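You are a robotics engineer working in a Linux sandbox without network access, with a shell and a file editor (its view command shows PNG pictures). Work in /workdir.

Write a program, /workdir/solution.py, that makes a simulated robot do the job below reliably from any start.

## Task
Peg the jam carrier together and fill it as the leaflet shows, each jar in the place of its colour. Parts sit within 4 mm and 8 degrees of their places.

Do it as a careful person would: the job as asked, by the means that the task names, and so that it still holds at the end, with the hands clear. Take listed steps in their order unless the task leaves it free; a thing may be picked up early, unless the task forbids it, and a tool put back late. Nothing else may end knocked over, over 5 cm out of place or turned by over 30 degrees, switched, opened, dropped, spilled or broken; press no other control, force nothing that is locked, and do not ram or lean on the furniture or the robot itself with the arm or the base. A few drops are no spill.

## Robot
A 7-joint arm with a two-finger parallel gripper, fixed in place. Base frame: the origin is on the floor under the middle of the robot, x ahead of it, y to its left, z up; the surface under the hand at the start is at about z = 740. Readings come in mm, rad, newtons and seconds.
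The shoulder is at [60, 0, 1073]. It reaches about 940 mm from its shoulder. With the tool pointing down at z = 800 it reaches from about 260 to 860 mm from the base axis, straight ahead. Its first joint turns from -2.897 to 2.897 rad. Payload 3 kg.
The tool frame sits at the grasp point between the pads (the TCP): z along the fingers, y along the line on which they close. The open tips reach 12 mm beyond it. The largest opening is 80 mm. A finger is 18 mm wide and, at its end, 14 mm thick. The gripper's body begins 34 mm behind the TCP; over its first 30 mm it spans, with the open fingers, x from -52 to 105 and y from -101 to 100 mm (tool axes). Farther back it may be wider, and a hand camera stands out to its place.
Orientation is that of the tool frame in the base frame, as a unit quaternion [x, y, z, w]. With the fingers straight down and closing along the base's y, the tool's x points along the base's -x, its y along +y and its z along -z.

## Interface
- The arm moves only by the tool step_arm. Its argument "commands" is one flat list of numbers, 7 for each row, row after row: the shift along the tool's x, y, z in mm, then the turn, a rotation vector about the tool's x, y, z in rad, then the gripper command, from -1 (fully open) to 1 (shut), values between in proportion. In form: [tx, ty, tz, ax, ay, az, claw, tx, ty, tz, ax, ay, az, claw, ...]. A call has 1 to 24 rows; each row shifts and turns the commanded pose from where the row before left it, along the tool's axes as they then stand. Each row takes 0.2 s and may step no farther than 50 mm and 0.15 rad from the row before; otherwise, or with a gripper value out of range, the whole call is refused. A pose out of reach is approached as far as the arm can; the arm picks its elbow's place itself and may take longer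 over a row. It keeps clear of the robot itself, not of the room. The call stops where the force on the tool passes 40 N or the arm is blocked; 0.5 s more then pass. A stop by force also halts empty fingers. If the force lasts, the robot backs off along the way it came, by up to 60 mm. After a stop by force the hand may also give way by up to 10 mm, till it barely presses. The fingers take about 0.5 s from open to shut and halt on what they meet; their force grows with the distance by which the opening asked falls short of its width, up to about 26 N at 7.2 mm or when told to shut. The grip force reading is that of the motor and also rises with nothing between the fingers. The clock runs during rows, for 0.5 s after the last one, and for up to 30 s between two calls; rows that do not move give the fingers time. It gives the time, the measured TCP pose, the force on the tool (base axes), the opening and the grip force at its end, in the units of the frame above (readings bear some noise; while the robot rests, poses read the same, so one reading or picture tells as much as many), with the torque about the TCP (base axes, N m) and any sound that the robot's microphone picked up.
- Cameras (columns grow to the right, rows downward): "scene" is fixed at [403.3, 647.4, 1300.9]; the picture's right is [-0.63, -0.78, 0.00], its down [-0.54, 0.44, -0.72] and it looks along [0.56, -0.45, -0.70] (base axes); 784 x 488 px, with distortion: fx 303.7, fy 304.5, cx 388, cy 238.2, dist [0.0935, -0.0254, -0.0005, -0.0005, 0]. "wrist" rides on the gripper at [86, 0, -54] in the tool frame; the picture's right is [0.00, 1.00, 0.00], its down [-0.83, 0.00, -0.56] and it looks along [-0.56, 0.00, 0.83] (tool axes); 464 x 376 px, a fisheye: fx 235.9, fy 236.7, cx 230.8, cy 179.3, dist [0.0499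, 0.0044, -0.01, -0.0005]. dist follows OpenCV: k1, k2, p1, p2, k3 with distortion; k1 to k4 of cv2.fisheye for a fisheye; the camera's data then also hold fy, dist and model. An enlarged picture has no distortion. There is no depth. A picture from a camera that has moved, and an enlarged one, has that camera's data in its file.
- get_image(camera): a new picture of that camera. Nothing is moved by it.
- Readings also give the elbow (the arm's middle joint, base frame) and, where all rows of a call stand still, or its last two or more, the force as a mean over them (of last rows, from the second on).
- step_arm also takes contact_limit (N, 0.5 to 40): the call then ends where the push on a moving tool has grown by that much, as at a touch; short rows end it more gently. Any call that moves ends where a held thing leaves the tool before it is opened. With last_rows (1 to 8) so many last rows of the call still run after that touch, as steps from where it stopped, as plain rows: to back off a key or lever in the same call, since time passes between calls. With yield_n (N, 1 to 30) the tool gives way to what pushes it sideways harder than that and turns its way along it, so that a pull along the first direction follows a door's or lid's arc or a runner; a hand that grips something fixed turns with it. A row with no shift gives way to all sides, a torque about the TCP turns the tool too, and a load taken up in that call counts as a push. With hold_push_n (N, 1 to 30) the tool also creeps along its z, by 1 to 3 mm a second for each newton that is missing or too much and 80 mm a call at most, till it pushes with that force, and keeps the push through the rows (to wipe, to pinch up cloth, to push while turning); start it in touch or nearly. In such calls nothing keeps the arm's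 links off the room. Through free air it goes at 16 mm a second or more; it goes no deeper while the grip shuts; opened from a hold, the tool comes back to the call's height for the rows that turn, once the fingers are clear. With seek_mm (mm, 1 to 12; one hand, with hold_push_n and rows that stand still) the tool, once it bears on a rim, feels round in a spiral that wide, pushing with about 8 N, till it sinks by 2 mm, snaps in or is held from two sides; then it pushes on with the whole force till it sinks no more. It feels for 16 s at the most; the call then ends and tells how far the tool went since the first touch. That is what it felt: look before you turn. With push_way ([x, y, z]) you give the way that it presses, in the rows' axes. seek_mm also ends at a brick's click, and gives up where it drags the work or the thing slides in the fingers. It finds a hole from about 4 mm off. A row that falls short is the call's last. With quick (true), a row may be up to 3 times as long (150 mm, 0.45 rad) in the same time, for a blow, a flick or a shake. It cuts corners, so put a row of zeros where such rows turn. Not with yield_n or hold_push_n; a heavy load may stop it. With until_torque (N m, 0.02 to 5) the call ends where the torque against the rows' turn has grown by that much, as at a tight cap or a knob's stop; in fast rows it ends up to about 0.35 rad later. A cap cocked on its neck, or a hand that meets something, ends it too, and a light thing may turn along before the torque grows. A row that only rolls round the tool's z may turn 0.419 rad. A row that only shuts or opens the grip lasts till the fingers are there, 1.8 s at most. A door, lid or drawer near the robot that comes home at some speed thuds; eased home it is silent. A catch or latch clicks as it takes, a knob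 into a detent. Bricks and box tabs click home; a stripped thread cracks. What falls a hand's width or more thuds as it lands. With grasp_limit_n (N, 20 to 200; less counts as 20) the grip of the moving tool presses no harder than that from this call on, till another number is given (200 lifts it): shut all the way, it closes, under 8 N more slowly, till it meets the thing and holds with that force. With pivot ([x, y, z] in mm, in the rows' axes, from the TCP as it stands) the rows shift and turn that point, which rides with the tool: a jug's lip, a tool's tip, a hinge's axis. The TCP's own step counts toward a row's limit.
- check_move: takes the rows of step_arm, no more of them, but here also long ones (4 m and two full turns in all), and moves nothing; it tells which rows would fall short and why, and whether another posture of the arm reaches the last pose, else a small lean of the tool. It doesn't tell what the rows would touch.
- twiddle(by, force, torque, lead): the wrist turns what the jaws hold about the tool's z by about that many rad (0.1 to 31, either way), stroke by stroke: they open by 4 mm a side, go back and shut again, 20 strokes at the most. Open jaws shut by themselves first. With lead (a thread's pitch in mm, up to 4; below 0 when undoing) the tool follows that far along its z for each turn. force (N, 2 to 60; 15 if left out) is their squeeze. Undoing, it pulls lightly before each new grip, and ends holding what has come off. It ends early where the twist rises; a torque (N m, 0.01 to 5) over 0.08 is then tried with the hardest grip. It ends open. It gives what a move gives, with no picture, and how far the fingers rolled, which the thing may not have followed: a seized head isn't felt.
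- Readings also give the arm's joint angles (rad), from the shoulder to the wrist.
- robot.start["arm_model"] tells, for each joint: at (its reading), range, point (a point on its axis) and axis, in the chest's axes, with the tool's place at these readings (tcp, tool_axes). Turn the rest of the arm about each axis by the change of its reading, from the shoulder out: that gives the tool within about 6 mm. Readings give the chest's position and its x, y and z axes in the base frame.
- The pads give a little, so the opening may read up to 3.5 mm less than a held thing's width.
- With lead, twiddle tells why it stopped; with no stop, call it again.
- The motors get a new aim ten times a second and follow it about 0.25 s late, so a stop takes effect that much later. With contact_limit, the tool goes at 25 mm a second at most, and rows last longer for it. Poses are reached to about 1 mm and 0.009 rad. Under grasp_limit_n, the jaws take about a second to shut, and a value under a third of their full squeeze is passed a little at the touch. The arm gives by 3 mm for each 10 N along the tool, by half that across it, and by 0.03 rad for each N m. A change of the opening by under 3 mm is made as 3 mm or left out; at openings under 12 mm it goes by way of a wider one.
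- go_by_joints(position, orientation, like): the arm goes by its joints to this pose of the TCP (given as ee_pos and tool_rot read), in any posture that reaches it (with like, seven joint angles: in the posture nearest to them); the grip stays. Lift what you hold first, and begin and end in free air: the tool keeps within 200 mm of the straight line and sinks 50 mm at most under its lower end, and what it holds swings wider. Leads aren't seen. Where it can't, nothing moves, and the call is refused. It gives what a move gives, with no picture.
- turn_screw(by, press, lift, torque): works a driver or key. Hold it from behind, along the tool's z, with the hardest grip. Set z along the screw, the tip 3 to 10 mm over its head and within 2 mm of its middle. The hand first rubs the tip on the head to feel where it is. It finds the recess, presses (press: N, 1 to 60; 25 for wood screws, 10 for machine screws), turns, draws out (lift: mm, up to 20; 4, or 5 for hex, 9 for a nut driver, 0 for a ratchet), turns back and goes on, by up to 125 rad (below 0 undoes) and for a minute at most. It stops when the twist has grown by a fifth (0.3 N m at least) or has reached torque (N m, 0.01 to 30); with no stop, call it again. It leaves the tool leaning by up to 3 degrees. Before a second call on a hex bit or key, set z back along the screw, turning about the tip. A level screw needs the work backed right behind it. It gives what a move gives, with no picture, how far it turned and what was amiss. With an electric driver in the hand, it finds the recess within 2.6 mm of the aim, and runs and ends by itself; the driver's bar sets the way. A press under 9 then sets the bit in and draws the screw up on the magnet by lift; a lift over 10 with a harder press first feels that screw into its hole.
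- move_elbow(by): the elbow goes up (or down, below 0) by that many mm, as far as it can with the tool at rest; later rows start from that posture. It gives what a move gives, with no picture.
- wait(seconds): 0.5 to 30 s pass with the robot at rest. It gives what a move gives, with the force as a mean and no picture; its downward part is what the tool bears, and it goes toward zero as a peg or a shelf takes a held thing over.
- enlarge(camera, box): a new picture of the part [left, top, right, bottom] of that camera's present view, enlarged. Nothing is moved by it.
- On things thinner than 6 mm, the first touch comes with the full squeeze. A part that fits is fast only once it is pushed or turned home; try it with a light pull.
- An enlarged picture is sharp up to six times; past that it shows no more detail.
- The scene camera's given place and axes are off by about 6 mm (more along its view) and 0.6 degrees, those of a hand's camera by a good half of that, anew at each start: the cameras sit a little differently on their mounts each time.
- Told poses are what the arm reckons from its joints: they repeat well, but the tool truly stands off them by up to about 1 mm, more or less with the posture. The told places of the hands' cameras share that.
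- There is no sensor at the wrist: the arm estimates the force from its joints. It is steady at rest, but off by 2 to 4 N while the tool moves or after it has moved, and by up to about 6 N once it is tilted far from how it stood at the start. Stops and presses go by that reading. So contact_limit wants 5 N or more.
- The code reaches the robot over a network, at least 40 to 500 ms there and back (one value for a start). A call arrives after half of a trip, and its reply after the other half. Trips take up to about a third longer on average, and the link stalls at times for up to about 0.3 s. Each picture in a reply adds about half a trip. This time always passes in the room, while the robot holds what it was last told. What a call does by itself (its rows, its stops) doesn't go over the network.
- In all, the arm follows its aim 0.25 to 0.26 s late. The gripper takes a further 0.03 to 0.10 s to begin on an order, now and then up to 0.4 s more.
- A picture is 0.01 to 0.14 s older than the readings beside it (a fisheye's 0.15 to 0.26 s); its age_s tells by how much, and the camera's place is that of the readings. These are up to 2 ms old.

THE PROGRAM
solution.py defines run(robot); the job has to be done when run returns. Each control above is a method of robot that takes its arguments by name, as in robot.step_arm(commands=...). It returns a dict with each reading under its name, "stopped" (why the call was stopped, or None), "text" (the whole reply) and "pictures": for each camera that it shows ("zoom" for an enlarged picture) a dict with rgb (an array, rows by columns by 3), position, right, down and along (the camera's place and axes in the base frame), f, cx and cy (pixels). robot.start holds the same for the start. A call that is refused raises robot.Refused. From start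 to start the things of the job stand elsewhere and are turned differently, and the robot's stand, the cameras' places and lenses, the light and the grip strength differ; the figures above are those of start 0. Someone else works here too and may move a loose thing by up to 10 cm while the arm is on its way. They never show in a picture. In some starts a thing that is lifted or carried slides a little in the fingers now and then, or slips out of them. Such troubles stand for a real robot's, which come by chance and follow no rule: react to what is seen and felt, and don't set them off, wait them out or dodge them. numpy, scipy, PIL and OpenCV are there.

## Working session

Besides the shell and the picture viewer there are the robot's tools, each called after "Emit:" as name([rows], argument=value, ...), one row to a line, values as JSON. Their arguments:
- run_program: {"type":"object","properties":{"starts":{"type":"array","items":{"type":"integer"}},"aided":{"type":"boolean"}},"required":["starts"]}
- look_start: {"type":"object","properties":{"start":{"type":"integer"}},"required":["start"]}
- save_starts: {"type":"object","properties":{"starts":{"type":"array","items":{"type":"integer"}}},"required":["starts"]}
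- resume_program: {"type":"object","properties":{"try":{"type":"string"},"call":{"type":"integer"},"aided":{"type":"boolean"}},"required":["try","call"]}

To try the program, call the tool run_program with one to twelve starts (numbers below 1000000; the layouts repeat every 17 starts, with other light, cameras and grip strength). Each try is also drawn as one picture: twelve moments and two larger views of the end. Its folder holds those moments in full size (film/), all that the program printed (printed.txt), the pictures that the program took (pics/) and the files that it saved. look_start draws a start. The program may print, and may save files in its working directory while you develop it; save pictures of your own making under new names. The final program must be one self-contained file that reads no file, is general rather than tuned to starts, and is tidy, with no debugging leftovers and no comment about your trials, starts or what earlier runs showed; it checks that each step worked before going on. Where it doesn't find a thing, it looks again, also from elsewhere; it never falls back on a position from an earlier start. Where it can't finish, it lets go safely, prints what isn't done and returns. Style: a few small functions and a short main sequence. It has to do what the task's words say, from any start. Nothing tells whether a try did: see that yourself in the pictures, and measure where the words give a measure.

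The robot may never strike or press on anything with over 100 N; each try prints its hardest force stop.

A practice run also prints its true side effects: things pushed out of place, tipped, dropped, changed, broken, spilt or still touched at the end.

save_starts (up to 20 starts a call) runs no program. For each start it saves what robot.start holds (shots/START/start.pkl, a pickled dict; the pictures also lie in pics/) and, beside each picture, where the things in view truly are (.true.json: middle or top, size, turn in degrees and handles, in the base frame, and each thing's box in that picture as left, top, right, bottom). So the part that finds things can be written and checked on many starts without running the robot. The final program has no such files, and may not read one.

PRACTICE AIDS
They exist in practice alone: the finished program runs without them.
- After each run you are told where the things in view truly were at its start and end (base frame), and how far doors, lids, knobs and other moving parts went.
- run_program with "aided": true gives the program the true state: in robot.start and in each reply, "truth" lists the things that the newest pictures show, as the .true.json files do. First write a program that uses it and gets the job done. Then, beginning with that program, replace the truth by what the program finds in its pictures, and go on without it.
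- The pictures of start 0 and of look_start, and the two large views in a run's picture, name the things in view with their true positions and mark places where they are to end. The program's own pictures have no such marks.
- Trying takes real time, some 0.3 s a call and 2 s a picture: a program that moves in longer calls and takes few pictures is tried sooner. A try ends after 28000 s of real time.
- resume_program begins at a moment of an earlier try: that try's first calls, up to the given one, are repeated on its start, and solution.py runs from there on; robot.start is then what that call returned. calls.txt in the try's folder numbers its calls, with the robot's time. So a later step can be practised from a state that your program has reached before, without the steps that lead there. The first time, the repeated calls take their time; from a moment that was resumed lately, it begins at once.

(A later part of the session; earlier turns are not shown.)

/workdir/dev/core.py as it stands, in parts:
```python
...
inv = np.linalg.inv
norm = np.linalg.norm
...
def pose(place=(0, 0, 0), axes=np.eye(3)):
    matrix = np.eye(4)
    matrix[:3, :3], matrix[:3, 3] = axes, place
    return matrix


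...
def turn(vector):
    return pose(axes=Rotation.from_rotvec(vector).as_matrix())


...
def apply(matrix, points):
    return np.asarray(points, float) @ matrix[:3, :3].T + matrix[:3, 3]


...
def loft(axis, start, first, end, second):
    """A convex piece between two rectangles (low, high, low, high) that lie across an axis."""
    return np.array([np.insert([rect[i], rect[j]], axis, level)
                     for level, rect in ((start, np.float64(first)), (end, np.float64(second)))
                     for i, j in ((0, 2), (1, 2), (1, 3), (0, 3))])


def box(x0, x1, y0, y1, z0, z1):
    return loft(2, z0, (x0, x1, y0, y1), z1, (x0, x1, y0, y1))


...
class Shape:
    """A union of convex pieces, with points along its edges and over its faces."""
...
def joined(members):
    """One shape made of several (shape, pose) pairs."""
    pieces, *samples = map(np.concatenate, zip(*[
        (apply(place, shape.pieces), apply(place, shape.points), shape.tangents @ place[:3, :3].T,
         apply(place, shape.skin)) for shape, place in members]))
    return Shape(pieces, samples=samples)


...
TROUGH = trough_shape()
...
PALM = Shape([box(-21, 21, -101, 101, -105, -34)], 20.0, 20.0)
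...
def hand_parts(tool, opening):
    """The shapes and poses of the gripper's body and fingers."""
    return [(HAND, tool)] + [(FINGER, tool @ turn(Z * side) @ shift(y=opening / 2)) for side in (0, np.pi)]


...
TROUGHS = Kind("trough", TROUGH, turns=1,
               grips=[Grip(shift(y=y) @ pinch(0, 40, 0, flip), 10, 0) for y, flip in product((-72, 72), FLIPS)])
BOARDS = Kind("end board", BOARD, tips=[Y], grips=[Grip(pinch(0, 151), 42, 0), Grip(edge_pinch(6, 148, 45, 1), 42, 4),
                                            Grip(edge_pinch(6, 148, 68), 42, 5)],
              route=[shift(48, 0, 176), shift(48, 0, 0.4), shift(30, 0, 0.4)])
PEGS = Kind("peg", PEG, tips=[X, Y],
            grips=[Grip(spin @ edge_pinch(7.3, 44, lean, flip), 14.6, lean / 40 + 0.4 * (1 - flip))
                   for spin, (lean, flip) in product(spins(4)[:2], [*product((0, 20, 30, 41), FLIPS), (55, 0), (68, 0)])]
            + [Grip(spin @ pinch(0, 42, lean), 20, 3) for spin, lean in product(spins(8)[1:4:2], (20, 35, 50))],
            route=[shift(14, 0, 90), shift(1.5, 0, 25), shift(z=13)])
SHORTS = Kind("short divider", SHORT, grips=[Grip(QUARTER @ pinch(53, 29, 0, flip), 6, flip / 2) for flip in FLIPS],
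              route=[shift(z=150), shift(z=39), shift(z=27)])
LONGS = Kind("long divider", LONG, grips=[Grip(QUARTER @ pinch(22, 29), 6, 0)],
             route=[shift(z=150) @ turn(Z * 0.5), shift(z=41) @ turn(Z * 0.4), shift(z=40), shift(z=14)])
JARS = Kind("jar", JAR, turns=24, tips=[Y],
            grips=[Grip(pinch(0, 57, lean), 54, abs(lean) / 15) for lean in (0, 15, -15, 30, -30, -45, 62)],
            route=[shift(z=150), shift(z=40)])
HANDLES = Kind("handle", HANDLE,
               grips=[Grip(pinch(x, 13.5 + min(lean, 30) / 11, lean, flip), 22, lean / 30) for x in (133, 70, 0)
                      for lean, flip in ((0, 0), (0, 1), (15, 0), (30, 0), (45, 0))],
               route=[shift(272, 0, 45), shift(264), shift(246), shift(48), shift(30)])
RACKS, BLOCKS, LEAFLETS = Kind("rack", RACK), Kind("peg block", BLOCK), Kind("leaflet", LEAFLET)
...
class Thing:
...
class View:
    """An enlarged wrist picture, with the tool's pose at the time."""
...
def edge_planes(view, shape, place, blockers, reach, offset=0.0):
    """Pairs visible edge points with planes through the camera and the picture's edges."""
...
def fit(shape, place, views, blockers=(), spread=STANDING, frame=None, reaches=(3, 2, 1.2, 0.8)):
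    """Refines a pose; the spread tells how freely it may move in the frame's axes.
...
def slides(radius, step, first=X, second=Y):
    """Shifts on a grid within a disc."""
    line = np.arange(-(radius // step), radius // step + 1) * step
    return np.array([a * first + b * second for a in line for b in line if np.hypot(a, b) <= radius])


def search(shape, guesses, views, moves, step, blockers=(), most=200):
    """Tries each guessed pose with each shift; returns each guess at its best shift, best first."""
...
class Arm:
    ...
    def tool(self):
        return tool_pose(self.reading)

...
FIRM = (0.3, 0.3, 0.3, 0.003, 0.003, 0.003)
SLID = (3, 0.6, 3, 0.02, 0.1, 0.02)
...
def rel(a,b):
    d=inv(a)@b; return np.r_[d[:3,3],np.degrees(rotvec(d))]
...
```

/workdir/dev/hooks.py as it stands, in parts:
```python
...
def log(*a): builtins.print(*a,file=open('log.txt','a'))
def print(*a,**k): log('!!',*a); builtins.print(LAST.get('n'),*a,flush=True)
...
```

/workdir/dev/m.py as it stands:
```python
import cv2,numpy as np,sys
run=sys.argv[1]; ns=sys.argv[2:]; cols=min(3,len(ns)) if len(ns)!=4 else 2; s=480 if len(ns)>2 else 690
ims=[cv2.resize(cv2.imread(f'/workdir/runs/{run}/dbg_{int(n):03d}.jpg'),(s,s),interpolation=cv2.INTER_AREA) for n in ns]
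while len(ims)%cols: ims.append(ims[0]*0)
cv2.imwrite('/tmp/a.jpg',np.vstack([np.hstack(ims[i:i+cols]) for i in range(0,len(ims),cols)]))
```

Emit:
run_program(starts=[0,2,3,7], aided=true)

```text
start 0: the program ran to its end; ended at 626 s after 489 calls; force stops 0; side effects: none; picture: runs/020_start0/film.png
truly, at the start (base frame, mm): carrier trough middle [583.0, 99.0, 770.0], turned -91.0 degrees; end board middle [522.0, 511.0, 826.0], turned -93.0 degrees; short divider middle [517.0, 426.0, 763.0], turned -93.0 degrees; end board middle [519.0, 469.0, 826.0], turned -93.0 degrees; short divider middle [515.0, 386.0, 763.0], turned -93.0 degrees; long divider middle [512.0, 346.0, 763.0], turned -3.0 degrees; handle bar middle [468.0, -191.0, 746.0], turned -91.0 degrees; peg middle [455.0, 286.0, 766.0], turned 53.0 degrees; peg middle [568.0, 594.0, 766.0], turned 44.0 degrees; peg middle [516.0, 276.0, 766.0], turned -154.0 degrees; peg middle [814.0, 412.0, 766.0], turned 160.0 degrees; peg middle [673.0, 276.0, 766.0], turned 144.0 degrees; peg middle [707.0, 306.0, 766.0], turned 98.0 degrees; strawberry jam jar middle [413.0, 83.0, 773.0], turned -170.0 degrees; strawberry jam jar middle [737.0, -209.0, 773.0], turned -100.0 degrees; peach jam jar middle [574.0, -199.0, 773.0], turned -63.0 degrees
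truly, at the end (base frame, mm): carrier trough middle [583.0, 97.0, 770.0], turned -91.0 degrees; end board middle [586.0, 205.0, 821.0], turned -91.0 degrees; short divider middle [583.0, 62.0, 782.0], turned 88.0 degrees; end board middle [581.0, -12.0, 821.0], turned 88.0 degrees; short divider middle [583.0, 132.0, 782.0], turned -91.0 degrees; long divider middle [512.0, 346.0, 763.0], turned -3.0 degrees; handle bar middle [468.0, -191.0, 746.0], turned -91.0 degrees; peg middle [568.0, 594.0, 766.0], turned 44.0 degrees; peg middle [814.0, 412.0, 766.0], turned 160.0 degrees; peg middle [631.0, 218.0, 769.0], turned -91.0 degrees; peg middle [541.0, 220.0, 769.0], turned 88.0 degrees; strawberry jam jar middle [413.0, 83.0, 773.0], turned -170.0 degrees; strawberry jam jar middle [737.0, -209.0, 773.0], turned -100.0 degrees; peach jam jar middle [574.0, -199.0, 773.0], turned -63.0 degrees; peach jam jar middle [831.0, -399.0, 773.0], turned 116.0 degrees; grape jam jar middle [750.0, 175.0, 773.0], turned 159.0 degrees
9 the arm stopped: stopped in row 1: the held thing left the tool; the commanded pose is now the measured one; trying again
9 I find no way to shift the long divider; trying again
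9 I find no way to shift the long divider; trying again
9 I find no way to shift the long divider; trying again
9 I find no way to shift the long divider; trying again
9 I find no way to shift the long divider; trying again
9 EXC Trouble('I find no way to shift the long divider') ['run', 'persist', 'persist', 'install', 'fetch', 'set_aside', 'plan_aside']
9 END real 897 calls 489

start 2: the program ran to its end; ended at 1517 s after 1024 calls; force stops 0; side effects: none; picture: runs/020_start2/film.png
truly, at the start (base frame, mm): carrier trough middle [521.0, 442.0, 770.0], turned -143.0 degrees; end board middle [172.0, 635.0, 826.0], turned -43.0 degrees; short divider middle [234.0, 576.0, 763.0], turned -43.0 degrees; end board middle [202.0, 606.0, 826.0], turned -43.0 degrees; short divider middle [264.0, 549.0, 763.0], turned -43.0 degrees; long divider middle [293.0, 521.0, 763.0], turned 47.0 degrees; handle bar middle [440.0, 235.0, 746.0], turned -44.0 degrees; peg middle [527.0, 644.0, 766.0], turned 153.0 degrees; peg middle [329.0, 736.0, 747.0], turned -79.0 degrees; peg middle [283.0, 735.0, 766.0], turned 46.0 degrees; peg middle [94.0, 653.0, 766.0], turned -39.0 degrees; peg middle [233.0, 389.0, 766.0], turned -29.0 degrees; peg middle [367.0, 803.0, 766.0], turned -146.0 degrees; strawberry jam jar middle [833.0, 169.0, 773.0], turned 28.0 degrees; strawberry jam jar middle [619.0, 109.0, 773.0], turned 171.0 degrees; peach jam jar middle [839.0, 13.0, 773.0], turned 60.0 degrees
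truly, at the end (base frame, mm): carrier trough middle [520.0, 342.0, 770.0], turned -44.0 degrees; end board middle [442.0, 417.0, 821.0], turned -44.0 degrees; short divider middle [242.0, 584.0, 769.0], turned -43.0 degrees; end board middle [599.0, 267.0, 821.0], turned 136.0 degrees; short divider middle [495.0, 366.0, 782.0], turned 137.0 degrees; long divider middle [293.0, 521.0, 763.0], turned 47.0 degrees; handle bar middle [440.0, 235.0, 746.0], turned -44.0 degrees; peg middle [640.0, 291.0, 769.0], turned 136.0 degrees; peg middle [329.0, 736.0, 747.0], turned -79.0 degrees; peg middle [462.0, 460.0, 769.0], turned -43.0 degrees; peg middle [400.0, 394.0, 769.0], turned -43.0 degrees; peg middle [578.0, 226.0, 769.0], turned -44.0 degrees; peg middle [367.0, 803.0, 766.0], turned -146.0 degrees; strawberry jam jar middle [833.0, 169.0, 773.0], turned 28.0 degrees; strawberry jam jar middle [619.0, 109.0, 773.0], turned 171.0 degrees; peach jam jar middle [839.0, 13.0, 773.0], turned 60.0 degrees
6 the peg did not go in; trying again
8 the arm stopped: stopped in row 3: the held thing left the tool; the commanded pose is now the measured one; trying again
8 I cannot find the short divider; trying again
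8 I cannot find the short divider; trying again
8 I cannot make out the short divider; trying again
8 I cannot find the short divider; trying again
8 I cannot find the short divider; trying again
8 EXC Trouble('I cannot find the short divider') ['persist', 'persist', 'install', 'fetch', 'locate', 'g', 'refind']
8 END real 1984 calls 1024

start 3: the program ran to its end; ended at 1852 s after 1324 calls; force stops 0; side effects: jc handle is still touched; picture: runs/020_start3/film.png
truly, at the start (base frame, mm): carrier trough middle [306.0, 590.0, 770.0], turned -102.0 degrees; end board middle [-60.0, 482.0, 826.0], turned 1.0 degrees; short divider middle [26.0, 484.0, 763.0], turned 1.0 degrees; end board middle [-18.0, 483.0, 826.0], turned 1.0 degrees; short divider middle [66.0, 485.0, 763.0], turned 1.0 degrees; long divider middle [106.0, 485.0, 763.0], turned 91.0 degrees; handle bar middle [375.0, 382.0, 746.0], turned 172.0 degrees; peg middle [-38.0, 655.0, 766.0], turned 26.0 degrees; peg middle [25.0, 775.0, 766.0], turned -1.0 degrees; peg middle [163.0, 524.0, 766.0], turned 101.0 degrees; peg middle [-95.0, 672.0, 766.0], turned 22.0 degrees; peg middle [130.0, 749.0, 766.0], turned -152.0 degrees; peg middle [167.0, 615.0, 766.0], turned 43.0 degrees; strawberry jam jar middle [669.0, 608.0, 773.0], turned 52.0 degrees; strawberry jam jar middle [456.0, 481.0, 773.0], turned -178.0 degrees; peach jam jar middle [624.0, 515.0, 773.0], turned -77.0 degrees
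truly, at the end (base frame, mm): carrier trough middle [470.0, 465.0, 770.0], turned -29.0 degrees; end board middle [374.0, 516.0, 821.0], turned -29.0 degrees; short divider middle [501.0, 448.0, 782.0], turned -29.0 degrees; end board middle [566.0, 413.0, 821.0], turned 151.0 degrees; short divider middle [440.0, 481.0, 782.0], turned 151.0 degrees; long divider middle [471.0, 464.0, 782.0], turned -29.0 degrees; handle bar middle [233.0, 595.0, 924.0], turned 152.0 degrees; peg middle [-38.0, 655.0, 766.0], turned 26.0 degrees; peg middle [341.0, 484.0, 769.0], turned -29.0 degrees; peg middle [557.0, 366.0, 769.0], turned 151.0 degrees; peg middle [-95.0, 672.0, 766.0], turned 22.0 degrees; peg middle [383.0, 562.0, 769.0], turned 151.0 degrees; peg middle [600.0, 445.0, 769.0], turned 152.0 degrees; strawberry jam jar middle [391.0, 474.0, 797.0], turned 144.0 degrees; strawberry jam jar middle [425.0, 529.0, 797.0], turned -15.0 degrees; peach jam jar middle [488.0, 495.0, 797.0], turned 66.0 degrees
5 the peg did not go in; trying again
5 the peg did not go in; trying again
5 the peg did not go in; trying again
5 the peg did not go in; trying again
6 the peg did not go in; trying again
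16 the carrier is not where it was; trying again
16 the carrier is not where it was; trying again
16 the carrier is not where it was; trying again
16 the carrier is not where it was; trying again
16 the carrier is not where it was; trying again
16 the carrier is not where it was; trying again
16 EXC Trouble('the carrier is not where it was') ['persist', 'persist', 'install', 'g', 'insert', 'watch', 'watch']
16 END real 2790 calls 1324

start 7: the program ran to its end; ended at 872 s after 628 calls; force stops 0; side effects: none; picture: runs/020_start7/film.png
truly, at the start (base frame, mm): carrier trough middle [443.0, 377.0, 770.0], turned -44.0 degrees; end board middle [130.0, 624.0, 826.0], turned -47.0 degrees; short divider middle [189.0, 561.0, 763.0], turned -47.0 degrees; end board middle [159.0, 593.0, 826.0], turned -47.0 degrees; short divider middle [217.0, 532.0, 763.0], turned -47.0 degrees; long divider middle [244.0, 503.0, 763.0], turned 43.0 degrees; handle bar middle [536.0, 449.0, 746.0], turned -45.0 degrees; peg middle [245.0, 751.0, 766.0], turned 25.0 degrees; peg middle [100.0, 681.0, 766.0], turned -112.0 degrees; peg middle [442.0, 607.0, 766.0], turned -65.0 degrees; peg middle [534.0, 573.0, 766.0], turned -88.0 degrees; peg middle [550.0, 499.0, 766.0], turned -148.0 degrees; peg middle [383.0, 830.0, 766.0], turned -145.0 degrees; strawberry jam jar middle [766.0, 326.0, 773.0], turned 169.0 degrees; strawberry jam jar middle [674.0, -44.0, 773.0], turned -119.0 degrees; peach jam jar middle [724.0, 101.0, 773.0], turned 56.0 degrees
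truly, at the end (base frame, mm): carrier trough middle [391.0, 459.0, 770.0], turned -47.0 degrees; end board middle [318.0, 539.0, 821.0], turned -47.0 degrees; short divider middle [164.0, 584.0, 763.0], turned -43.0 degrees; short divider middle [193.0, 557.0, 763.0], turned -43.0 degrees; long divider middle [223.0, 529.0, 763.0], turned 47.0 degrees; handle bar middle [536.0, 449.0, 746.0], turned -45.0 degrees; peg middle [245.0, 751.0, 766.0], turned 25.0 degrees; peg middle [100.0, 681.0, 766.0], turned -112.0 degrees; peg middle [383.0, 830.0, 766.0], turned -145.0 degrees; strawberry jam jar middle [766.0, 326.0, 773.0], turned 169.0 degrees; grape jam jar middle [617.0, 240.0, 773.0], turned -100.0 degrees; grape jam jar middle [706.0, 187.0, 773.0], turned -12.0 degrees; peg block middle [325.0, 679.0, 753.0], turned -45.0 degrees; board rack middle [162.0, 586.0, 748.0], turned -43.0 degrees; leaflet middle [652.0, 669.0, 873.0], turned -41.0 degrees
3 the peg did not go in; trying again
3 the jar is not where it was; trying again
3 the peg did not go in; trying again
3 the peg did not go in; trying again
3 the peg did not go in; trying again
4 the peg did not go in; trying again
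5 the hand cannot get to the place of the peg; trying again
5 the hand cannot get to the place of the peg; trying again
5 the hand cannot get to the place of the peg; trying again
5 the hand cannot get to the place of the peg; trying again
5 the hand cannot get to the place of the peg; trying again
5 the hand cannot get to the place of the peg; trying again
5 EXC Trouble('the hand cannot get to the place of the peg') ['run', 'run', 'persist', 'persist', 'install', 'fetch']
5 END real 1441 calls 628
```

```bash
cd /workdir; grep -n "STEP" runs/020_start0/log.txt | cut -c1-80; sed -n '/STEP 8/,$p' runs/020_start0/log.txt | grep -v TRUE | cut -c1-170 | head -40
```

```text
2:== STEP 0 make_room call 27 real 98 clock 46
10:== STEP 1 end board call 50 real 167 clock 100
32:== STEP 2 end board call 92 real 238 clock 152
50:== STEP 3 peg call 127 real 290 clock 198
71:== STEP 4 peg call 167 real 360 clock 245
91:== STEP 5 peg call 208 real 434 clock 294
122:== STEP 6 peg call 286 real 592 clock 397
141:== STEP 7 short divider call 324 real 650 clock 441
161:== STEP 8 short divider call 363 real 729 clock 485
179:== STEP 9 long divider call 399 real 796 clock 529
== STEP 8 short divider call 363 real 729 clock 485
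  look short divider  [0.2 -0.1 0.0 -0.0 0.0 -0.1] 0.93 #71
PICK short divider  grip 0 cost 2.0 at [516.9 425.1] call 367
  hover 0.99 #72
  width 5.8
   hand [-0.0 -0.1 -0.0 -0.0 0.0 -0.0] 0.95 car [-0.0 -0.1 0.1] 0.89 at [-0.0 0.1 150.1 -0.0 0.0 -0.2] F [-2.1 1.5 -0.6] #73
   hand [-0.0 -0.2 -0.1 -0.0 0.0 -0.0] 0.86 car [-0.2 -0.1 -0.1] 0.92 at [0.1 0.4 40.2 -0.0 0.0 0.4] F [-1.5 -2.6 0.7] #74
   hand [-0.0 -0.1 -0.1 -0.0 0.0 -0.0] 0.88 car [-0.1 0.3 -0.1] 0.87 at [0.5 -0.0 38.6 0.1 0.0 -0.1] F [-1.8 -0.3 0.2] #75
   hand [-0.0 0.0 -0.1 -0.0 0.0 0.0] 0.96 car [-0.2 -0.0 -0.0] 0.93 at [-0.1 -0.6 26.5 0.1 0.0 0.0] F [-1.0 0.8 0.9] #76
   hand [-0.0 -0.1 -0.2 -0.0 0.0 0.0] 0.98 car [-0.1 0.3 0.1] 0.89 at [0.1 -0.1 0.3 0.1 0.0 -0.2] F [-0.8 0.5 0.1] #77
    car [0.2 -0.3 -0.1] 0.94 at  F [-2.3 0.4 0.7] #78
  seat error 0.4 (0.96)
== STEP 9 long divider call 399 real 796 clock 529
  look long divider  [-0.1 -0.2 0.0 0.0 -0.0 -0.2] 0.98 #79
PICK long divider  grip 0 cost 2.5 at [512.1 345.6] call 403
  hover 1.00 #80
  width 6.1
  stop: stopped in row 1: the held thing left the tool; the commanded pose is now the measured one [-3.9 1.0 1.8] call 412
!! the arm stopped: stopped in row 1: the held thing left the tool; the commanded pose is now the measured one; trying again
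REFIND long divider
  found [686.3 -664.4 740.0 0.0 0.0 -157.8]
  look long divider  [3.8 7.6 0.0 0.0 -0.0 4.9] 0.74 #81
  look long divider  [0.7 0.1 0.0 0.0 -0.0 0.5] 0.70 #82
!! I find no way to shift the long divider; trying again
  look long divider  [0.9 3.7 0.0 -0.0 -0.0 0.5] 0.76 #83
  look long divider  [0.4 -0.2 -0.0 -0.0 -0.0 0.2] 0.77 #84
!! I find no way to shift the long divider; trying again
  look long divider  [-0.0 -0.5 0.0 -0.0 -0.0 0.0] 0.75 #85
  look long divider  [0.1 -1.7 0.0 -0.0 -0.0 0.1] 0.76 #86
!! I find no way to shift the long divider; trying again
  look long divider  [0.2 -0.2 0.0 0.0 -0.0 0.1] 0.74 #87
  look long divider  [-0.1 0.3 -0.0 0.0 -0.0 0.1] 0.75 #88
!! I find no way to shift the long divider; trying again
  look long divider  [-0.0 -0.8 -0.0 0.0 -0.0 -0.0] 0.75 #89
  look long divider  [-0.4 -0.3 0.0 0.0 -0.0 -0.2] 0.75 #90
!! I find no way to shift the long divider; trying again
  look long divider  [0.0 -1.4 -0.0 -0.0 -0.0 -0.0] 0.75 #91
  look long divider  [0.1 -0.1 -0.0 -0.0 -0.0 -0.1] 0.75 #92
!! EXC Trouble('I find no way to shift the long divider') ['run', 'persist', 'persist', 'install', 'fetch', 'set_aside', 'plan_aside']
!! END real 897 calls 489
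```

```bash
cd /workdir; sed -n '/STEP 5/,/STEP 6/p' runs/020_start3/log.txt | cut -c1-175 | sed 's/ end\[[^]]*\] y-\?[0-9]* t0//g' | head -42
```

```text
== STEP 5 peg call 235 real 466 clock 326
  look peg  [-1.7 0.2 -0.0 0.0 0.0 16.4] 0.92 #43
PICK peg  grip 2 cost 2.2 at [130.7 748.1] call 240
  hover 0.83 #44
  width 15.0
   hand [0.1 0.3 0.1 -0.0 0.0 0.0] 0.87 car [-0.1 -0.8 -0.0] 0.78 at [13.8 -0.4 89.7 0.1 -0.2 0.2] F [-1.1 0.7 -0.2] #45
       TRUE car [-0.9 0.5 0.7] t0 peg[122.5 -44.1 29.0] y0 t0 peg[-136.4 44.8 118.0] y0 t1 peg[122.6 46.2 29.0] y0 t0
   hand [-2.0 0.4 1.8 0.1 -7.1 0.1] 0.88 car [0.4 0.2 0.1] 0.83 at [9.4 -0.3 22.9 -0.2 -7.0 -0.3] F [-1.4 0.7 1.4] #46
       TRUE car [-1.3 0.3 0.6] t0 peg[122.5 -44.3 29.0] y0 t0 peg[-124.7 44.2 54.0] y0 t0 peg[122.6 46.1 29.0] y0 t0
   hand [-1.9 0.4 1.8 0.1 -7.1 0.1] 0.72 car [3.9 -0.3 -0.6] 0.82 at [5.8 1.2 24.8 0.0 0.1 0.7] F [-0.5 0.6 -0.1] #47
       TRUE car [-1.6 0.2 0.2] t0 peg[122.5 -44.3 29.0] y0 t0 peg[-124.3 43.4 57.0] y1 t7 peg[121.7 46.0 29.0] y0 t0
   hand [-4.5 0.2 3.9 0.1 -3.8 0.1] 0.84 car [3.1 0.2 -0.6] 0.80 at [4.1 1.3 22.6 -0.1 3.3 0.6] F [-1.6 1.2 -0.2] #48
       TRUE car [-1.6 0.5 0.8] t0 peg[122.6 -44.4 29.0] y0 t0 peg[-123.9 42.6 57.0] y0 t7 peg[122.2 45.6 29.0] y0 t0
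   hand [-2.0 0.1 2.8 0.0 0.1 0.0] 0.96 car [0.3 -0.1 -0.0] 0.80 at [10.0 -0.0 93.1 0.3 4.0 0.1] F [0.5 -0.8 0.6] #49
       TRUE car [-0.5 0.2 -0.2] t0 peg[122.6 -44.4 29.0] y0 t0 peg[-133.4 45.3 125.0] y0 t4 peg[120.8 46.0 29.0] y0 t0
   hand [-2.0 0.2 2.9 0.0 0.1 0.0] 0.77 car [0.4 0.2 0.1] 0.83 at [1.2 -0.4 23.7 -0.2 0.0 -0.0] F [0.4 0.9 0.8] #50
       TRUE car [-0.9 0.0 -0.2] t0 peg[122.6 -44.5 29.0] y0 t0 peg[-122.6 44.5 56.0] y0 t0 peg[120.9 45.8 29.0] y0 t0
   hand [-0.8 0.1 0.8 0.1 -9.9 0.0] 0.89 car [-0.2 0.1 -0.0] 0.81 at [8.1 -0.1 26.7 0.2 -9.8 0.0] F [0.7 0.2 -0.5] #51
       TRUE car [-0.7 -0.1 -0.2] t0 peg[122.6 -44.5 29.0] y0 t0 peg[-122.6 44.5 57.0] y0 t1 peg[120.8 45.9 29.0] y0 t0
   hand [-0.7 0.3 0.9 0.1 -9.9 0.1] 0.77 car [5.0 -0.7 -0.7] 0.82 at [7.5 1.1 25.3 0.0 -0.1 0.7] F [0.9 -0.4 0.2] #52
       TRUE car [-1.2 0.8 0.5] t0 peg[121.9 -44.8 29.0] y0 t0 peg[-126.7 43.2 56.0] y0 t9 peg[121.3 45.6 29.0] y0 t0
   hand [-4.2 0.4 4.6 -0.1 1.0 0.1] 0.96 car [-0.3 -0.1 0.1] 0.83 at [7.5 -1.0 86.6 0.1 10.9 0.0] F [-1.8 0.7 0.4] #53
       TRUE car [-1.0 0.9 0.4] t0 peg[121.8 -44.9 29.0] y0 t0 peg[-133.5 45.2 120.0] y0 t9 peg[121.3 45.5 29.0] y0 t0
   hand [-0.0 0.3 0.3 0.2 -9.3 0.0] 0.73 car [0.9 0.3 0.0] 0.80 at [7.6 0.6 29.2 0.0 -10.2 0.2] F [-1.1 0.0 -0.2] #54
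       TRUE car [-1.4 -0.3 0.4] t0 peg[122.7 -44.5 29.0] y0 t0 peg[-121.8 45.0 58.0] y0 t1 peg[122.2 45.9 29.0] y0 t0
   hand [0.0 0.2 0.4 0.2 -9.3 0.0] 0.80 car [3.7 -0.0 -0.8] 0.80 at [5.7 1.8 25.7 -0.2 -0.1 0.9] F [-1.1 -0.1 0.9] #55
       TRUE car [-2.0 0.3 0.2] t0 peg[122.9 -44.2 29.0] y0 t0 peg[-124.1 42.3 56.0] y1 t9 peg[122.6 45.9 29.0] y0 t0
   hand [0.0 0.2 0.4 0.2 -9.3 0.0] 0.82 car [3.0 0.1 -0.5] 0.81 at [5.4 1.4 24.6 0.4 -0.0 0.4] F [-1.7 -0.3 0.1] #56
       TRUE car [-1.4 -0.0 0.7] t0 peg[122.9 -44.5 29.0] y0 t0 peg[-124.6 43.5 54.0] y0 t9 peg[121.8 45.5 29.0] y0 t0
!! the peg did not go in; trying again
 PUT at [208.1 478.8]
   hand [-2.1 0.1 2.7 0.1 0.4 -0.1] 0.96 #57
  look peg  [-0.8 -0.3 -0.0 -0.0 0.0 0.8] 0.69 #58
PICK peg  grip 2 cost 2.4 at [208.9 478.8] call 306
  hover 0.90 #59
  width 15.0
   hand [-4.5 0.3 3.7 0.0 0.9 0.2] 0.96 car [0.5 -0.4 -0.0] 0.79 at [16.5 -0.4 84.8 0.1 1.0 0.0] F [-1.1 -1.4 1.2] #60
       TRUE car [-1.1 0.9 0.7] t0 peg[122.1 -45.0 29.0] y0 t0 peg[-137.7 43.9 118.0] y0 t0 peg[121.8 45.5 29.0] y0 t0
   hand [-2.3 0.2 1.1 0.2 -9.3 0.2] 0.89 car [0.3 0.3 0.1] 0.79 at [8.4 -0.1 27.3 -0.2 -10.2 -0.1] F [-1.1 0.0 1.7] #61
       TRUE car [-1.4 0.6 0.6] t0 peg[122.0 -45.2 29.0] y0 t0 peg[-121.5 44.3 57.0] y0 t1 peg[121.9 45.4 29.0] y0 t0
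   hand [-2.3 0.1 1.1 0.2 -9.3 0.2] 0.82 car [4.4 -0.3 -0.6] 0.73 at [6.0 1.3 25.4 0.0 0.5 0.5] F [0.3 0.7 0.9] #62
       TRUE car [-0.8 0.3 0.2] t0 peg[122.2 -45.2 29.0] y0 t0 peg[-125.6 43.1 56.0] y1 t10 peg[121.0 45.4 29.0] y0 t0
```

```bash
cd /workdir; sed -n '/STEP 8/,$p' runs/020_start2/log.txt | grep -v TRUE | cut -c1-170 | head -12; for s in 0 2 3 7; do grep -n "left the tool\|slipped\|not where" runs/020_start$s/log.txt | grep -v "^[0-9]*:  stop" | cut -c1-90 | head -3; done; sed -n 405,414p runs/020_start0/calls.txt; python3 dev/m.py 020_start3 45 46 60 61 57 49
```

```text
== STEP 8 short divider call 566 real 1321 clock 839
  look short divider  [0.1 1.3 -0.0 0.0 0.0 0.1] 0.91 #121
PICK short divider  grip 0 cost 2.0 at [234.3 577.2] call 570
  hover 0.99 #122
  width 5.6
  stop: stopped in row 3: the held thing left the tool; the commanded pose is now the measured one [-1.1 -1.1 0.4] call 579
!! the arm stopped: stopped in row 3: the held thing left the tool; the commanded pose is now the measured one; trying again
REFIND short divider
  found [537.1 -460.9 740.0 -0.0 0.0 -173.4]
  look short divider  [0.4 5.0 0.0 0.0 0.0 0.6] 0.10 #123
REFIND short divider
  found [-128.9 710.8 740.0 0.0 0.0 -149.2]
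185:!! the arm stopped: stopped in row 1: the held thing left the tool; the commanded pose
264:!! the arm stopped: stopped in row 3: the held thing left the tool; the commanded pose
492:!! the carrier is not where it was; trying again
503:!! the carrier is not where it was; trying again
514:!! the carrier is not where it was; trying again
93:!! the jar is not where it was; trying again
405 538.0 s go_by_joints
406 539.1 s wait
407 539.2 s enlarge
408 540.2 s step_arm
409 541.9 s step_arm
410 542.9 s step_arm
411 544.2 s step_arm
412 544.8 s step_arm
413 545.9 s step_arm
414 547.3 s go_by_joints
```

View /tmp/a.jpg

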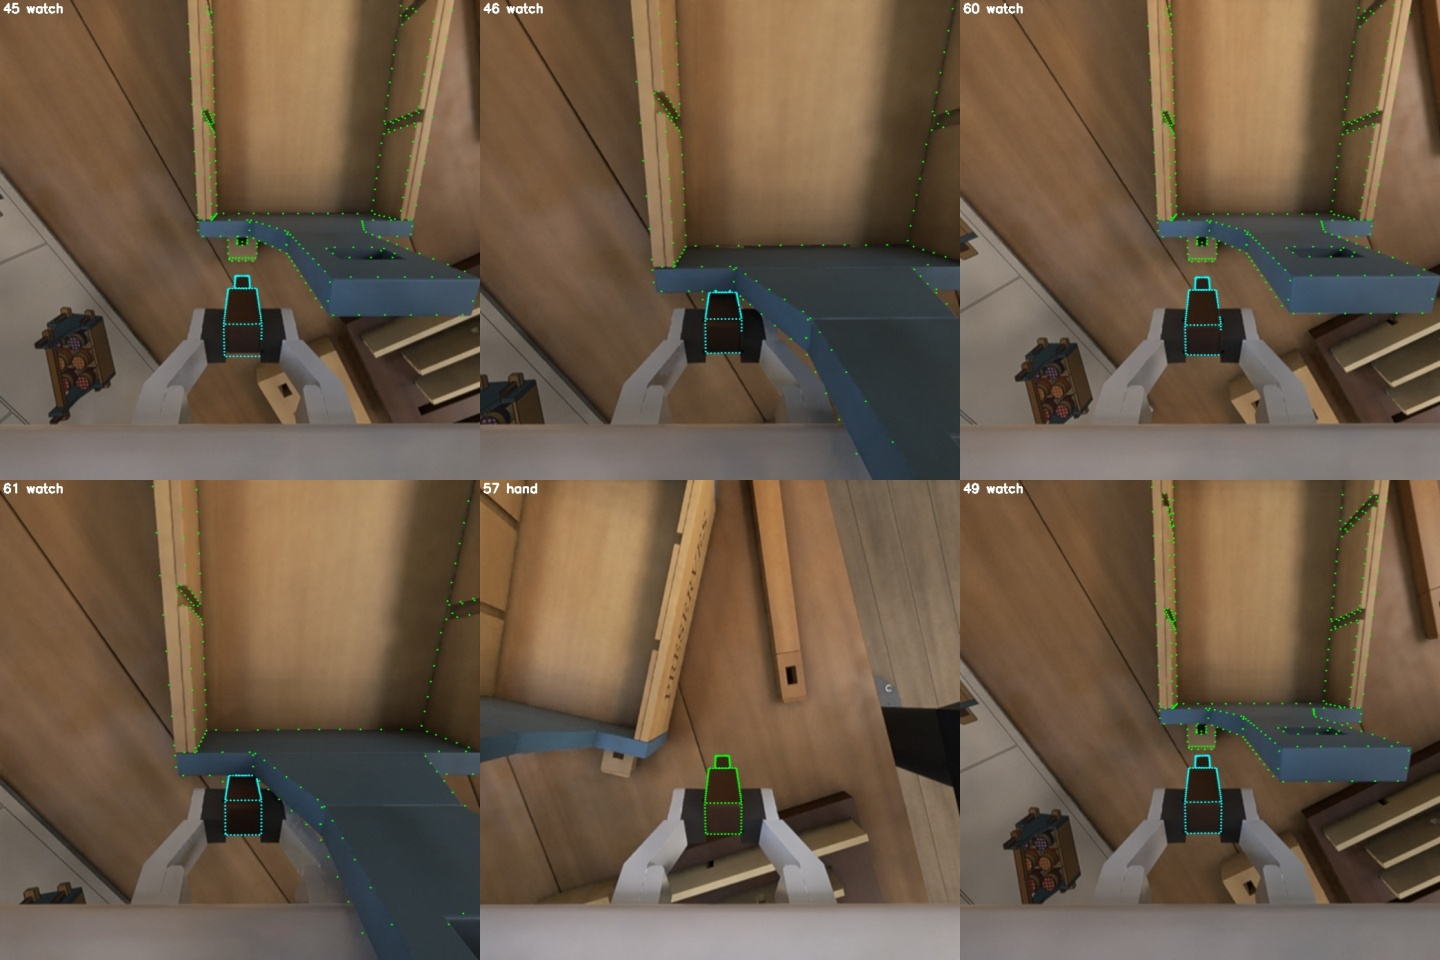

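```bash
cd /workdir/dev; export OMP_NUM_THREADS=1 OPENBLAS_NUM_THREADS=1; cat > dumps.py <<'E'
import core,glob,re
from core import *
K={k.name:k for k in (TROUGHS,BOARDS,JARS,HANDLES,RACKS,BLOCKS,LEAFLETS,SHORTS,LONGS,PEGS)}
_shapes={}
def load(f):
    d=pickle.load(open(f,'rb')); v=View.__new__(View); v.__dict__.update(d['view']); v.tones=np.sqrt(v.rgb.astype(np.float32)*255); v.hand=[(PALM,v.tool)]+hand_parts(v.tool,d['width'])[1:]
    T=[]
    for n,p,c,l in d['things']:
        t=Thing(K[n],p); t.colour,t.lost=c,l; T.append(t)
    key=(f.split('/')[-2],len(d['seated']))
    if key not in _shapes: _shapes[key]=joined([(TROUGH,pose())]+[(K[n].shape,s) for n,s in d['seated']])
    T[0].shape=_shapes[key]
    held=T[d['held']] if d['held'] is not None else None
    return SimpleNamespace(view=v,things=T,held=held,grip=d['grip'],pinch=d['pinch'],truth=d['truth'],width=d['width'],
        blockers=lambda *o:[(t.shape,t.pose) for t in T if t not in o and not t.lost])
def true_offset(d):
    if not d.truth: return None
    mid=apply(d.view.tool@inv(d.pinch),d.held.shape.middle)
    t=min(d.truth,key=lambda t:norm(t['centre']-mid)); e=(t['centre']-mid)@d.view.tool[:3,:3]
    nom=np.degrees(np.arccos(np.clip((d.view.tool@inv(d.pinch))[2,2],-1,1)))
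    return (e,t['tilt'],nom) if norm(e)<40 else None
def hovers(run):
    L=open(f'/workdir/runs/{run}/log.txt').read().split('\n'); out=[]; new=False
    for l in L:
        if l.startswith('  width'): new=True
        elif new and 'hand [' in l: out.append(int(l.split('#')[1])); new=False
    return out
E
cat > t19.py <<'E'
from dumps import *
for run in sys.argv[1:]:
  for n in hovers(run):
    d=load(f'/workdir/runs/{run}/v{n:03d}.pkl'); v=d.view; tool=v.tool; sh=d.held.shape; P=tool@inv(d.pinch); B=d.blockers(d.held)
    st=fit(sh,P,[v],B,FIRM,tool)
    gs=[tool@turn(Y*a)@inv(d.pinch) for a in np.linspace(-.3,.3,21)]
    ju=max((fit(sh,g,[v],B,SLID,tool) for g in search(sh,gs,[v],slides(12,1,tool[:3,0],tool[:3,2]),1,B)[:2]),key=lambda f:f[1])
    t=true_offset(d); r=lambda p:np.r_[(apply(p,sh.middle)-apply(P,sh.middle))@tool[:3,:3],rel(tool,p@d.pinch)[4]][[0,2,3]]
    print(run[4:],n,d.held.kind.name[:5],'stay %.2f'%st[1],r(st[0]),'jump %.2f'%ju[1],r(ju[0]),'true',t and (t[0][[0,2]],t[1]))
E
python3 t19.py 020_start0 020_start2 > /tmp/o1 & python3 t19.py 020_start3 020_start7 > /tmp/o2; wait; cat /tmp/o1 /tmp/o2 | sed 's/array//; s/  */ /g; s/start//'
```

```text
0 2 peg stay 0.76 [0.1 0.1 0. ] jump 0.73 [ 0. 8.8 -8.3] true (([0.8, 0.4]), 0)
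0 5 end b stay 0.97 [ 0. -0.2 0.1] jump 0.97 [-0.4 -0.1 0.4] true (([ 0.3, -0.3]), 0)
0 15 end b stay 0.96 [0.2 0. 0.1] jump 0.97 [0. 0.2 0.3] true (([-0.3, -0.1]), 0)
0 23 peg stay 0.96 [0.1 0. 0. ] jump 0.91 [-1.5 1.9 3.5] true (([0.2, 0.6]), 0)
0 32 peg stay 0.94 [0.2 0.3 0. ] jump 0.94 [-2. 3.1 2.8] true (([0.5, 0.5]), 0)
0 42 peg stay 0.96 [0.2 0.1 0. ] jump 0.97 [-1. 1.6 1.7] true (([0.4, 0.2]), 0)
0 45 peg stay 0.88 [0.1 0.1 0. ] jump 0.98 [-2.4 3.1 0.5] true (([-0.4, 0.5]), 0)
0 56 peg stay 0.98 [-0.1 -0. -0. ] jump 0.99 [-1.8 1.7 0.2] true (([-0.1, -0.7]), 1)
0 64 short stay 0.85 [ 0. 0. -0.] jump 0.82 [-2.5 1.2 -0.1] true (([-1.6, 0.8]), 0)
0 73 short stay 0.95 [-0. -0. 0.] jump 0.94 [ 0.5 -0.9 0.3] true (([-1.1, -0.9]), 0)
2 2 jar stay 0.88 [0. 0.1 0. ] jump 1.00 [-9.5 3.1 -0.8] true None
2 5 troug stay 0.89 [-0.1 0.1 -0. ] jump 0.92 [-0.6 0.1 -0. ] true (([-0.9, -0.3]), 0)
2 9 end b stay 0.93 [ 0.2 -0.1 0.1] jump 0.92 [ 0.1 -0.1 0.3] true (([-0.3, -0.2]), 0)
2 18 end b stay 0.92 [ 0.1 -0. 0.1] jump 0.94 [-0.3 0.1 0.4] true (([ 1.8, -0.4]), 0)
2 25 peg stay 0.90 [-0.1 -0.1 -0. ] jump 0.87 [-1.8 1.7 4.2] true (([ 1.7, -0.7]), 0)
2 36 peg stay 0.73 [ 0. 0.1 -0. ] jump 0.82 [-3.7 2.3 4.2] true (([1.2, 0.7]), 0)
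2 40 jar stay 0.95 [-0.1 -0.3 0. ] jump 1.00 [-10.5 2.7 -1. ] true None
2 43 peg stay 0.37 [0.1 0.2 0. ] jump 0.86 [ 7.9 13.6 5.7] true (([ 8.1, 16.3]), 5)
2 55 peg stay 0.87 [-0.1 -0.1 -0. ] jump 0.98 [-4.7 3.9 1.3] true (([0.8, 0.9]), 0)
2 72 peg stay 0.93 [0.1 0.1 0. ] jump 0.98 [-3.5 3.5 1.1] true (([1.4, 1.3]), 0)
2 88 peg stay 0.74 [-0. -0.1 -0. ] jump 0.99 [-4.2 3.6 0.9] true (([1.1, 1. ]), 1)
2 114 short stay 0.88 [ 0. -0. 0.] jump 0.91 [ 1.9 -1.5 0.4] true (([-0.2, -0.1]), 0)
3 2 jar stay 0.99 [0. 0.1 0. ] jump 0.98 [ 2.3 -0.1 2.1] true (([-0.6, -0.1]), 0)
3 5 troug stay 0.89 [-0.1 -0.1 -0. ] jump 0.91 [ 0.1 -0.4 0. ] true (([-0.5, -0.5]), 0)
3 9 end b stay 0.86 [-1.3 -0.4 -0.4] jump 0.95 [-1.8 -0.7 -0.2] true (([-0. , -0.5]), 0)
3 18 end b stay 0.91 [0.4 0.1 0.1] jump 0.93 [0.3 0.3 0.2] true (([-0.6, 0.2]), 0)
3 27 peg stay 0.85 [0.1 0.1 0. ] jump 0.82 [-2.8 3.7 3.5] true (([-0.5, 0.4]), 0)
3 35 peg stay 0.91 [-0.2 -0.2 -0.1] jump 0.96 [-3.8 3.1 0.7] true (([0.6, 1. ]), 0)
3 45 peg stay 0.87 [0.1 0.1 0. ] jump 0.95 [-4.6 4.8 1.5] true (([-0.9, -0.1]), 1)
3 60 peg stay 0.87 [-0.1 -0.1 -0. ] jump 0.96 [-4.2 3.7 0.9] true (([-1.9, -0.6]), 0)
3 75 peg stay 0.90 [0.1 0.1 0. ] jump 0.96 [-3.2 4.3 0.8] true (([-0.2, -0.5]), 0)
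3 93 peg stay 0.86 [0.2 0.2 0. ] jump 0.98 [-3.3 4.4 1.3] true (([-0.4, 0.6]), 0)
3 113 peg stay 0.96 [0.1 0.1 0. ] jump 0.95 [-2.2 2.4 1.4] true (([ 0.2, -1. ]), 0)
3 121 peg stay 0.89 [0.1 0.1 0. ] jump 0.98 [-2.9 3.2 0.8] true (([-0.5, 0.1]), 0)
3 140 peg stay 0.90 [0.2 0.2 0. ] jump 0.99 [-2.6 3.4 1.2] true (([-0.4, 0.1]), 1)
3 156 short stay 0.83 [-0. -0.1 0. ] jump 0.88 [ 0.7 -1.6 0.3] true (([-1.3, 0.5]), 0)
3 166 short stay 0.92 [ 0. -0. -0.] jump 0.92 [ 0. -0.1 -0.2] true (([-0.7, 0.1]), 0)
3 173 long stay 0.78 [ 0. -0. 0.] jump 0.84 [-6.5 2.2 3.2] true (([1.2, 0.2]), 0)
3 183 jar stay 0.99 [ 0. -0. -0.] jump 1.00 [ 1. -0.5 0.2] true (([ 1. , -0.1]), 0)
3 189 jar stay 0.51 [ 0. 0.1 -0. ] jump 1.00 [-3.9 1.4 -2.6] true (([-1.2, 0.6]), 0)
3 197 jar stay 0.95 [0.1 0.2 0. ] jump 0.99 [3.9 0. 1.8] true None
3 204 jar stay 0.00 [ 0. 0. -0.] jump 0.74 [ -8.3 16.5 -18.2] true None
3 208 jar stay 0.93 [0.1 0.2 0. ] jump 0.98 [-3.4 2.2 -0.8] true None
3 214 jar stay 0.96 [-0.1 -0.1 0. ] jump 0.99 [ 1.4 -1.2 0.5] true (([-1.5, -0.3]), 0)
3 220 jar stay 0.93 [-0.1 -0.1 -0. ] jump 0.95 [-0.3 -0.4 -0.5] true None
3 227 handl stay 0.69 [-0.2 -0.2 -0. ] jump 0.88 [-5.2 5.3 -1.3] true (([0.4, 8.8]), 3)
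3 232 handl stay 0.96 [-0.1 -0.1 -0. ] jump 0.93 [-1.2 -1.3 0.7] true (([ 1.5, -1.4]), 0)
3 237 handl stay 0.73 [-0.1 -0.1 -0. ] jump 0.90 [-4.3 4. -0.7] true (([0.8, 6.5]), 3)
3 242 handl stay 0.73 [-0.1 -0.1 -0. ] jump 0.97 [-0.1 10.4 -4.5] true (([-0.2, 8.4]), 3)
3 247 handl stay 0.73 [-0. -0. -0.] jump 0.94 [ 1. 9.3 -4.2] true (([0.4, 6.8]), 2)
3 252 handl stay 0.68 [-0.1 -0. -0. ] jump 0.92 [ 0.8 10.4 -4.7] true (([0.5, 9.2]), 3)
7 2 end b stay 0.92 [-0.7 -0.1 -0.3] jump 0.93 [-1.5 0.5 0.1] true (([-0.3, -0. ]), 0)
7 11 end b stay 0.85 [ 0.1 -0.1 0.1] jump 0.94 [-0.3 -0.5 0.6] true (([ 1.1, -0.9]), 0)
7 22 peg stay 0.77 [-0.1 -0.1 -0. ] jump 0.96 [-5. 2.8 0.6] true (([-0.1, -0. ]), 0)
7 46 jar stay 0.96 [ 0.1 0.1 -0. ] jump 0.99 [ 1.2 -0.3 1.3] true None
7 49 peg stay 0.60 [-0. -0. -0.] jump 0.84 [-4.6 3.6 3.6] true (([-0.4, -0.4]), 0)
7 66 peg stay 0.88 [-0.1 -0.1 -0. ] jump 0.99 [-3.9 3.1 0.9] true (([0.6, 0.7]), 0)
7 85 peg stay 0.89 [-0.2 -0.1 -0. ] jump 0.98 [-4. 3.5 0.6] true (([0.7, 0.7]), 1)
7 100 peg stay 0.88 [-0.1 -0.1 -0. ] jump 0.98 [-4.8 3.2 1.4] true (([ 0.8, -0.3]), 1)
7 109 peg stay 0.86 [0.1 0.1 0. ] jump 0.96 [-5.1 5.1 1.9] true (([0.6, 0.4]), 0)
7 124 peg stay 0.87 [-0.2 -0.2 -0. ] jump 0.84 [-4.5 3.5 2.7] true (([-0.2, -0.1]), 1)
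```

```bash
cd /workdir/dev; export OMP_NUM_THREADS=1 OPENBLAS_NUM_THREADS=1; cat > t20.py <<'E'
from dumps import *
D=[]
for run in ('020_start0','020_start2','020_start3','020_start7'):
  for n in hovers(run):
    d=load(f'/workdir/runs/{run}/v{n:03d}.pkl')
    if d.held.kind is PEGS and (run,n)!=('020_start2',43): D.append(d)
def mk(h,top,sx,sy,sh,tip): return Shape([box(-h,h,-h,h,sh,top), box(-sx,sx,-sy,sy,6,sh), loft(2,tip,(-sx+2.5,sx-2.5,-sy+1.8,sy-1.8),6,(-sx,sx,-sy,sy))],1.5,4.0)
def cost(p):
    S=mk(*p); c=[]
    for d in D:
        v=d.view; P=fit(S,v.tool@inv(d.pinch),[v],(),(0.5,0.5,0.5,.003,.003,.003),v.tool,reaches=(2,1.2))[0]
        _,_,m,w=edge_planes(v,S,P,(),1.2); c.append((w*np.exp(-(m/.35)**2)).sum()/len(m))
    return np.mean(c)
p=np.array([7.3,52.8,7.5,4,22,0]); best=cost(p); print(best)
for st in (.3,.3,.15,.15):
    for i in range(6):
        for s in (-st,st):
            q=p.copy(); q[i]+=s*(2 if i in(1,4,5) else 1); c=cost(q)
            if c>best: p,best=q,c; break
    print(np.round(p,2).tolist(),best,flush=True)
E
python3 t20.py; sed -n '/#40$/,/#50$/p' ../runs/020_start2/log.txt | cut -c1-150 | grep -v TRUE; python3 m.py 020_start3 183 189 204 227 232 228
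```

```text
0.5817612597536495
[7.0, 52.2, 7.2, 4.0, 22.6, 0.0] 0.6832563541515654
[7.0, 52.2, 7.2, 4.0, 22.6, 0.0] 0.6832563541515654
[7.0, 51.9, 7.2, 3.85, 22.6, -0.3] 0.700601058234568
[7.0, 51.9, 7.2, 3.85, 22.6, -0.3] 0.700601058234568
   hand [-0.2 0.0 -0.3 0.0 0.0 -0.0] 0.95 #40
  look peg  [-0.1 0.5 -0.0 -0.0 0.0 0.0] 0.91 #41
PICK peg  grip 3 cost 1.9 at [266.6 393.8] call 251
  hover 0.96 #42
  width 15.0
   hand [6.1 -0.1 13.7 0.2 5.7 -0.1] 0.86 car [0.5 -0.4 0.0] 0.81 at [18.4 0.6 74.3 0.1 -5.8 0.1] F [-0.7 -1.3 0.2] #43
   hand [1.7 -0.1 19.3 0.3 13.8 -0.2] 0.91 car [-0.8 -0.1 0.1] 0.76 at [2.3 -0.8 21.1 -0.1 -7.9 0.2] F [0.0 -1.2 -0.8] #44
   hand [1.8 -0.2 19.3 0.3 13.8 -0.2] 0.84 car [-0.4 -0.1 0.0] 0.77 at [1.6 0.1 24.1 -0.1 -0.1 -0.2] F [0.1 -0.6 -0.8] #45
   hand [0.2 -0.5 21.0 0.5 13.7 -0.1] 0.99 car [-0.2 0.3 -0.0] 0.75 at [-1.3 0.4 12.9 0.1 -0.2 -0.4] F [2.4 -1.4 -0.5] #46
   hand [1.4 -0.4 19.6 0.3 14.5 0.1] 0.93 car [-0.9 0.1 0.0] 0.70 at [2.4 -0.1 13.4 -0.0 -0.2 0.1] F [-0.8 -0.9 -0.3] #47
   hand [1.4 -0.4 19.6 0.3 14.5 0.1] 0.94 car [0.0 -0.1 0.0] 0.72 at [0.7 0.2 13.6 0.0 -0.5 0.0] F [1.6 -3.2 -0.1] #48
   hand [1.3 -0.4 19.6 0.3 14.5 0.1] 0.93 car [-0.9 -0.1 0.1] 0.67 at [0.4 0.2 1.6 -0.2 0.2 0.0] F [0.6 -1.3 4.3] #49
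   hand [1.3 -0.5 19.5 0.3 14.5 0.1] 0.94 car [0.3 0.1 -0.1] 0.69 at [0.2 0.4 1.5 0.3 -0.1 0.1] F [0.2 -0.5 7.9] #50
```

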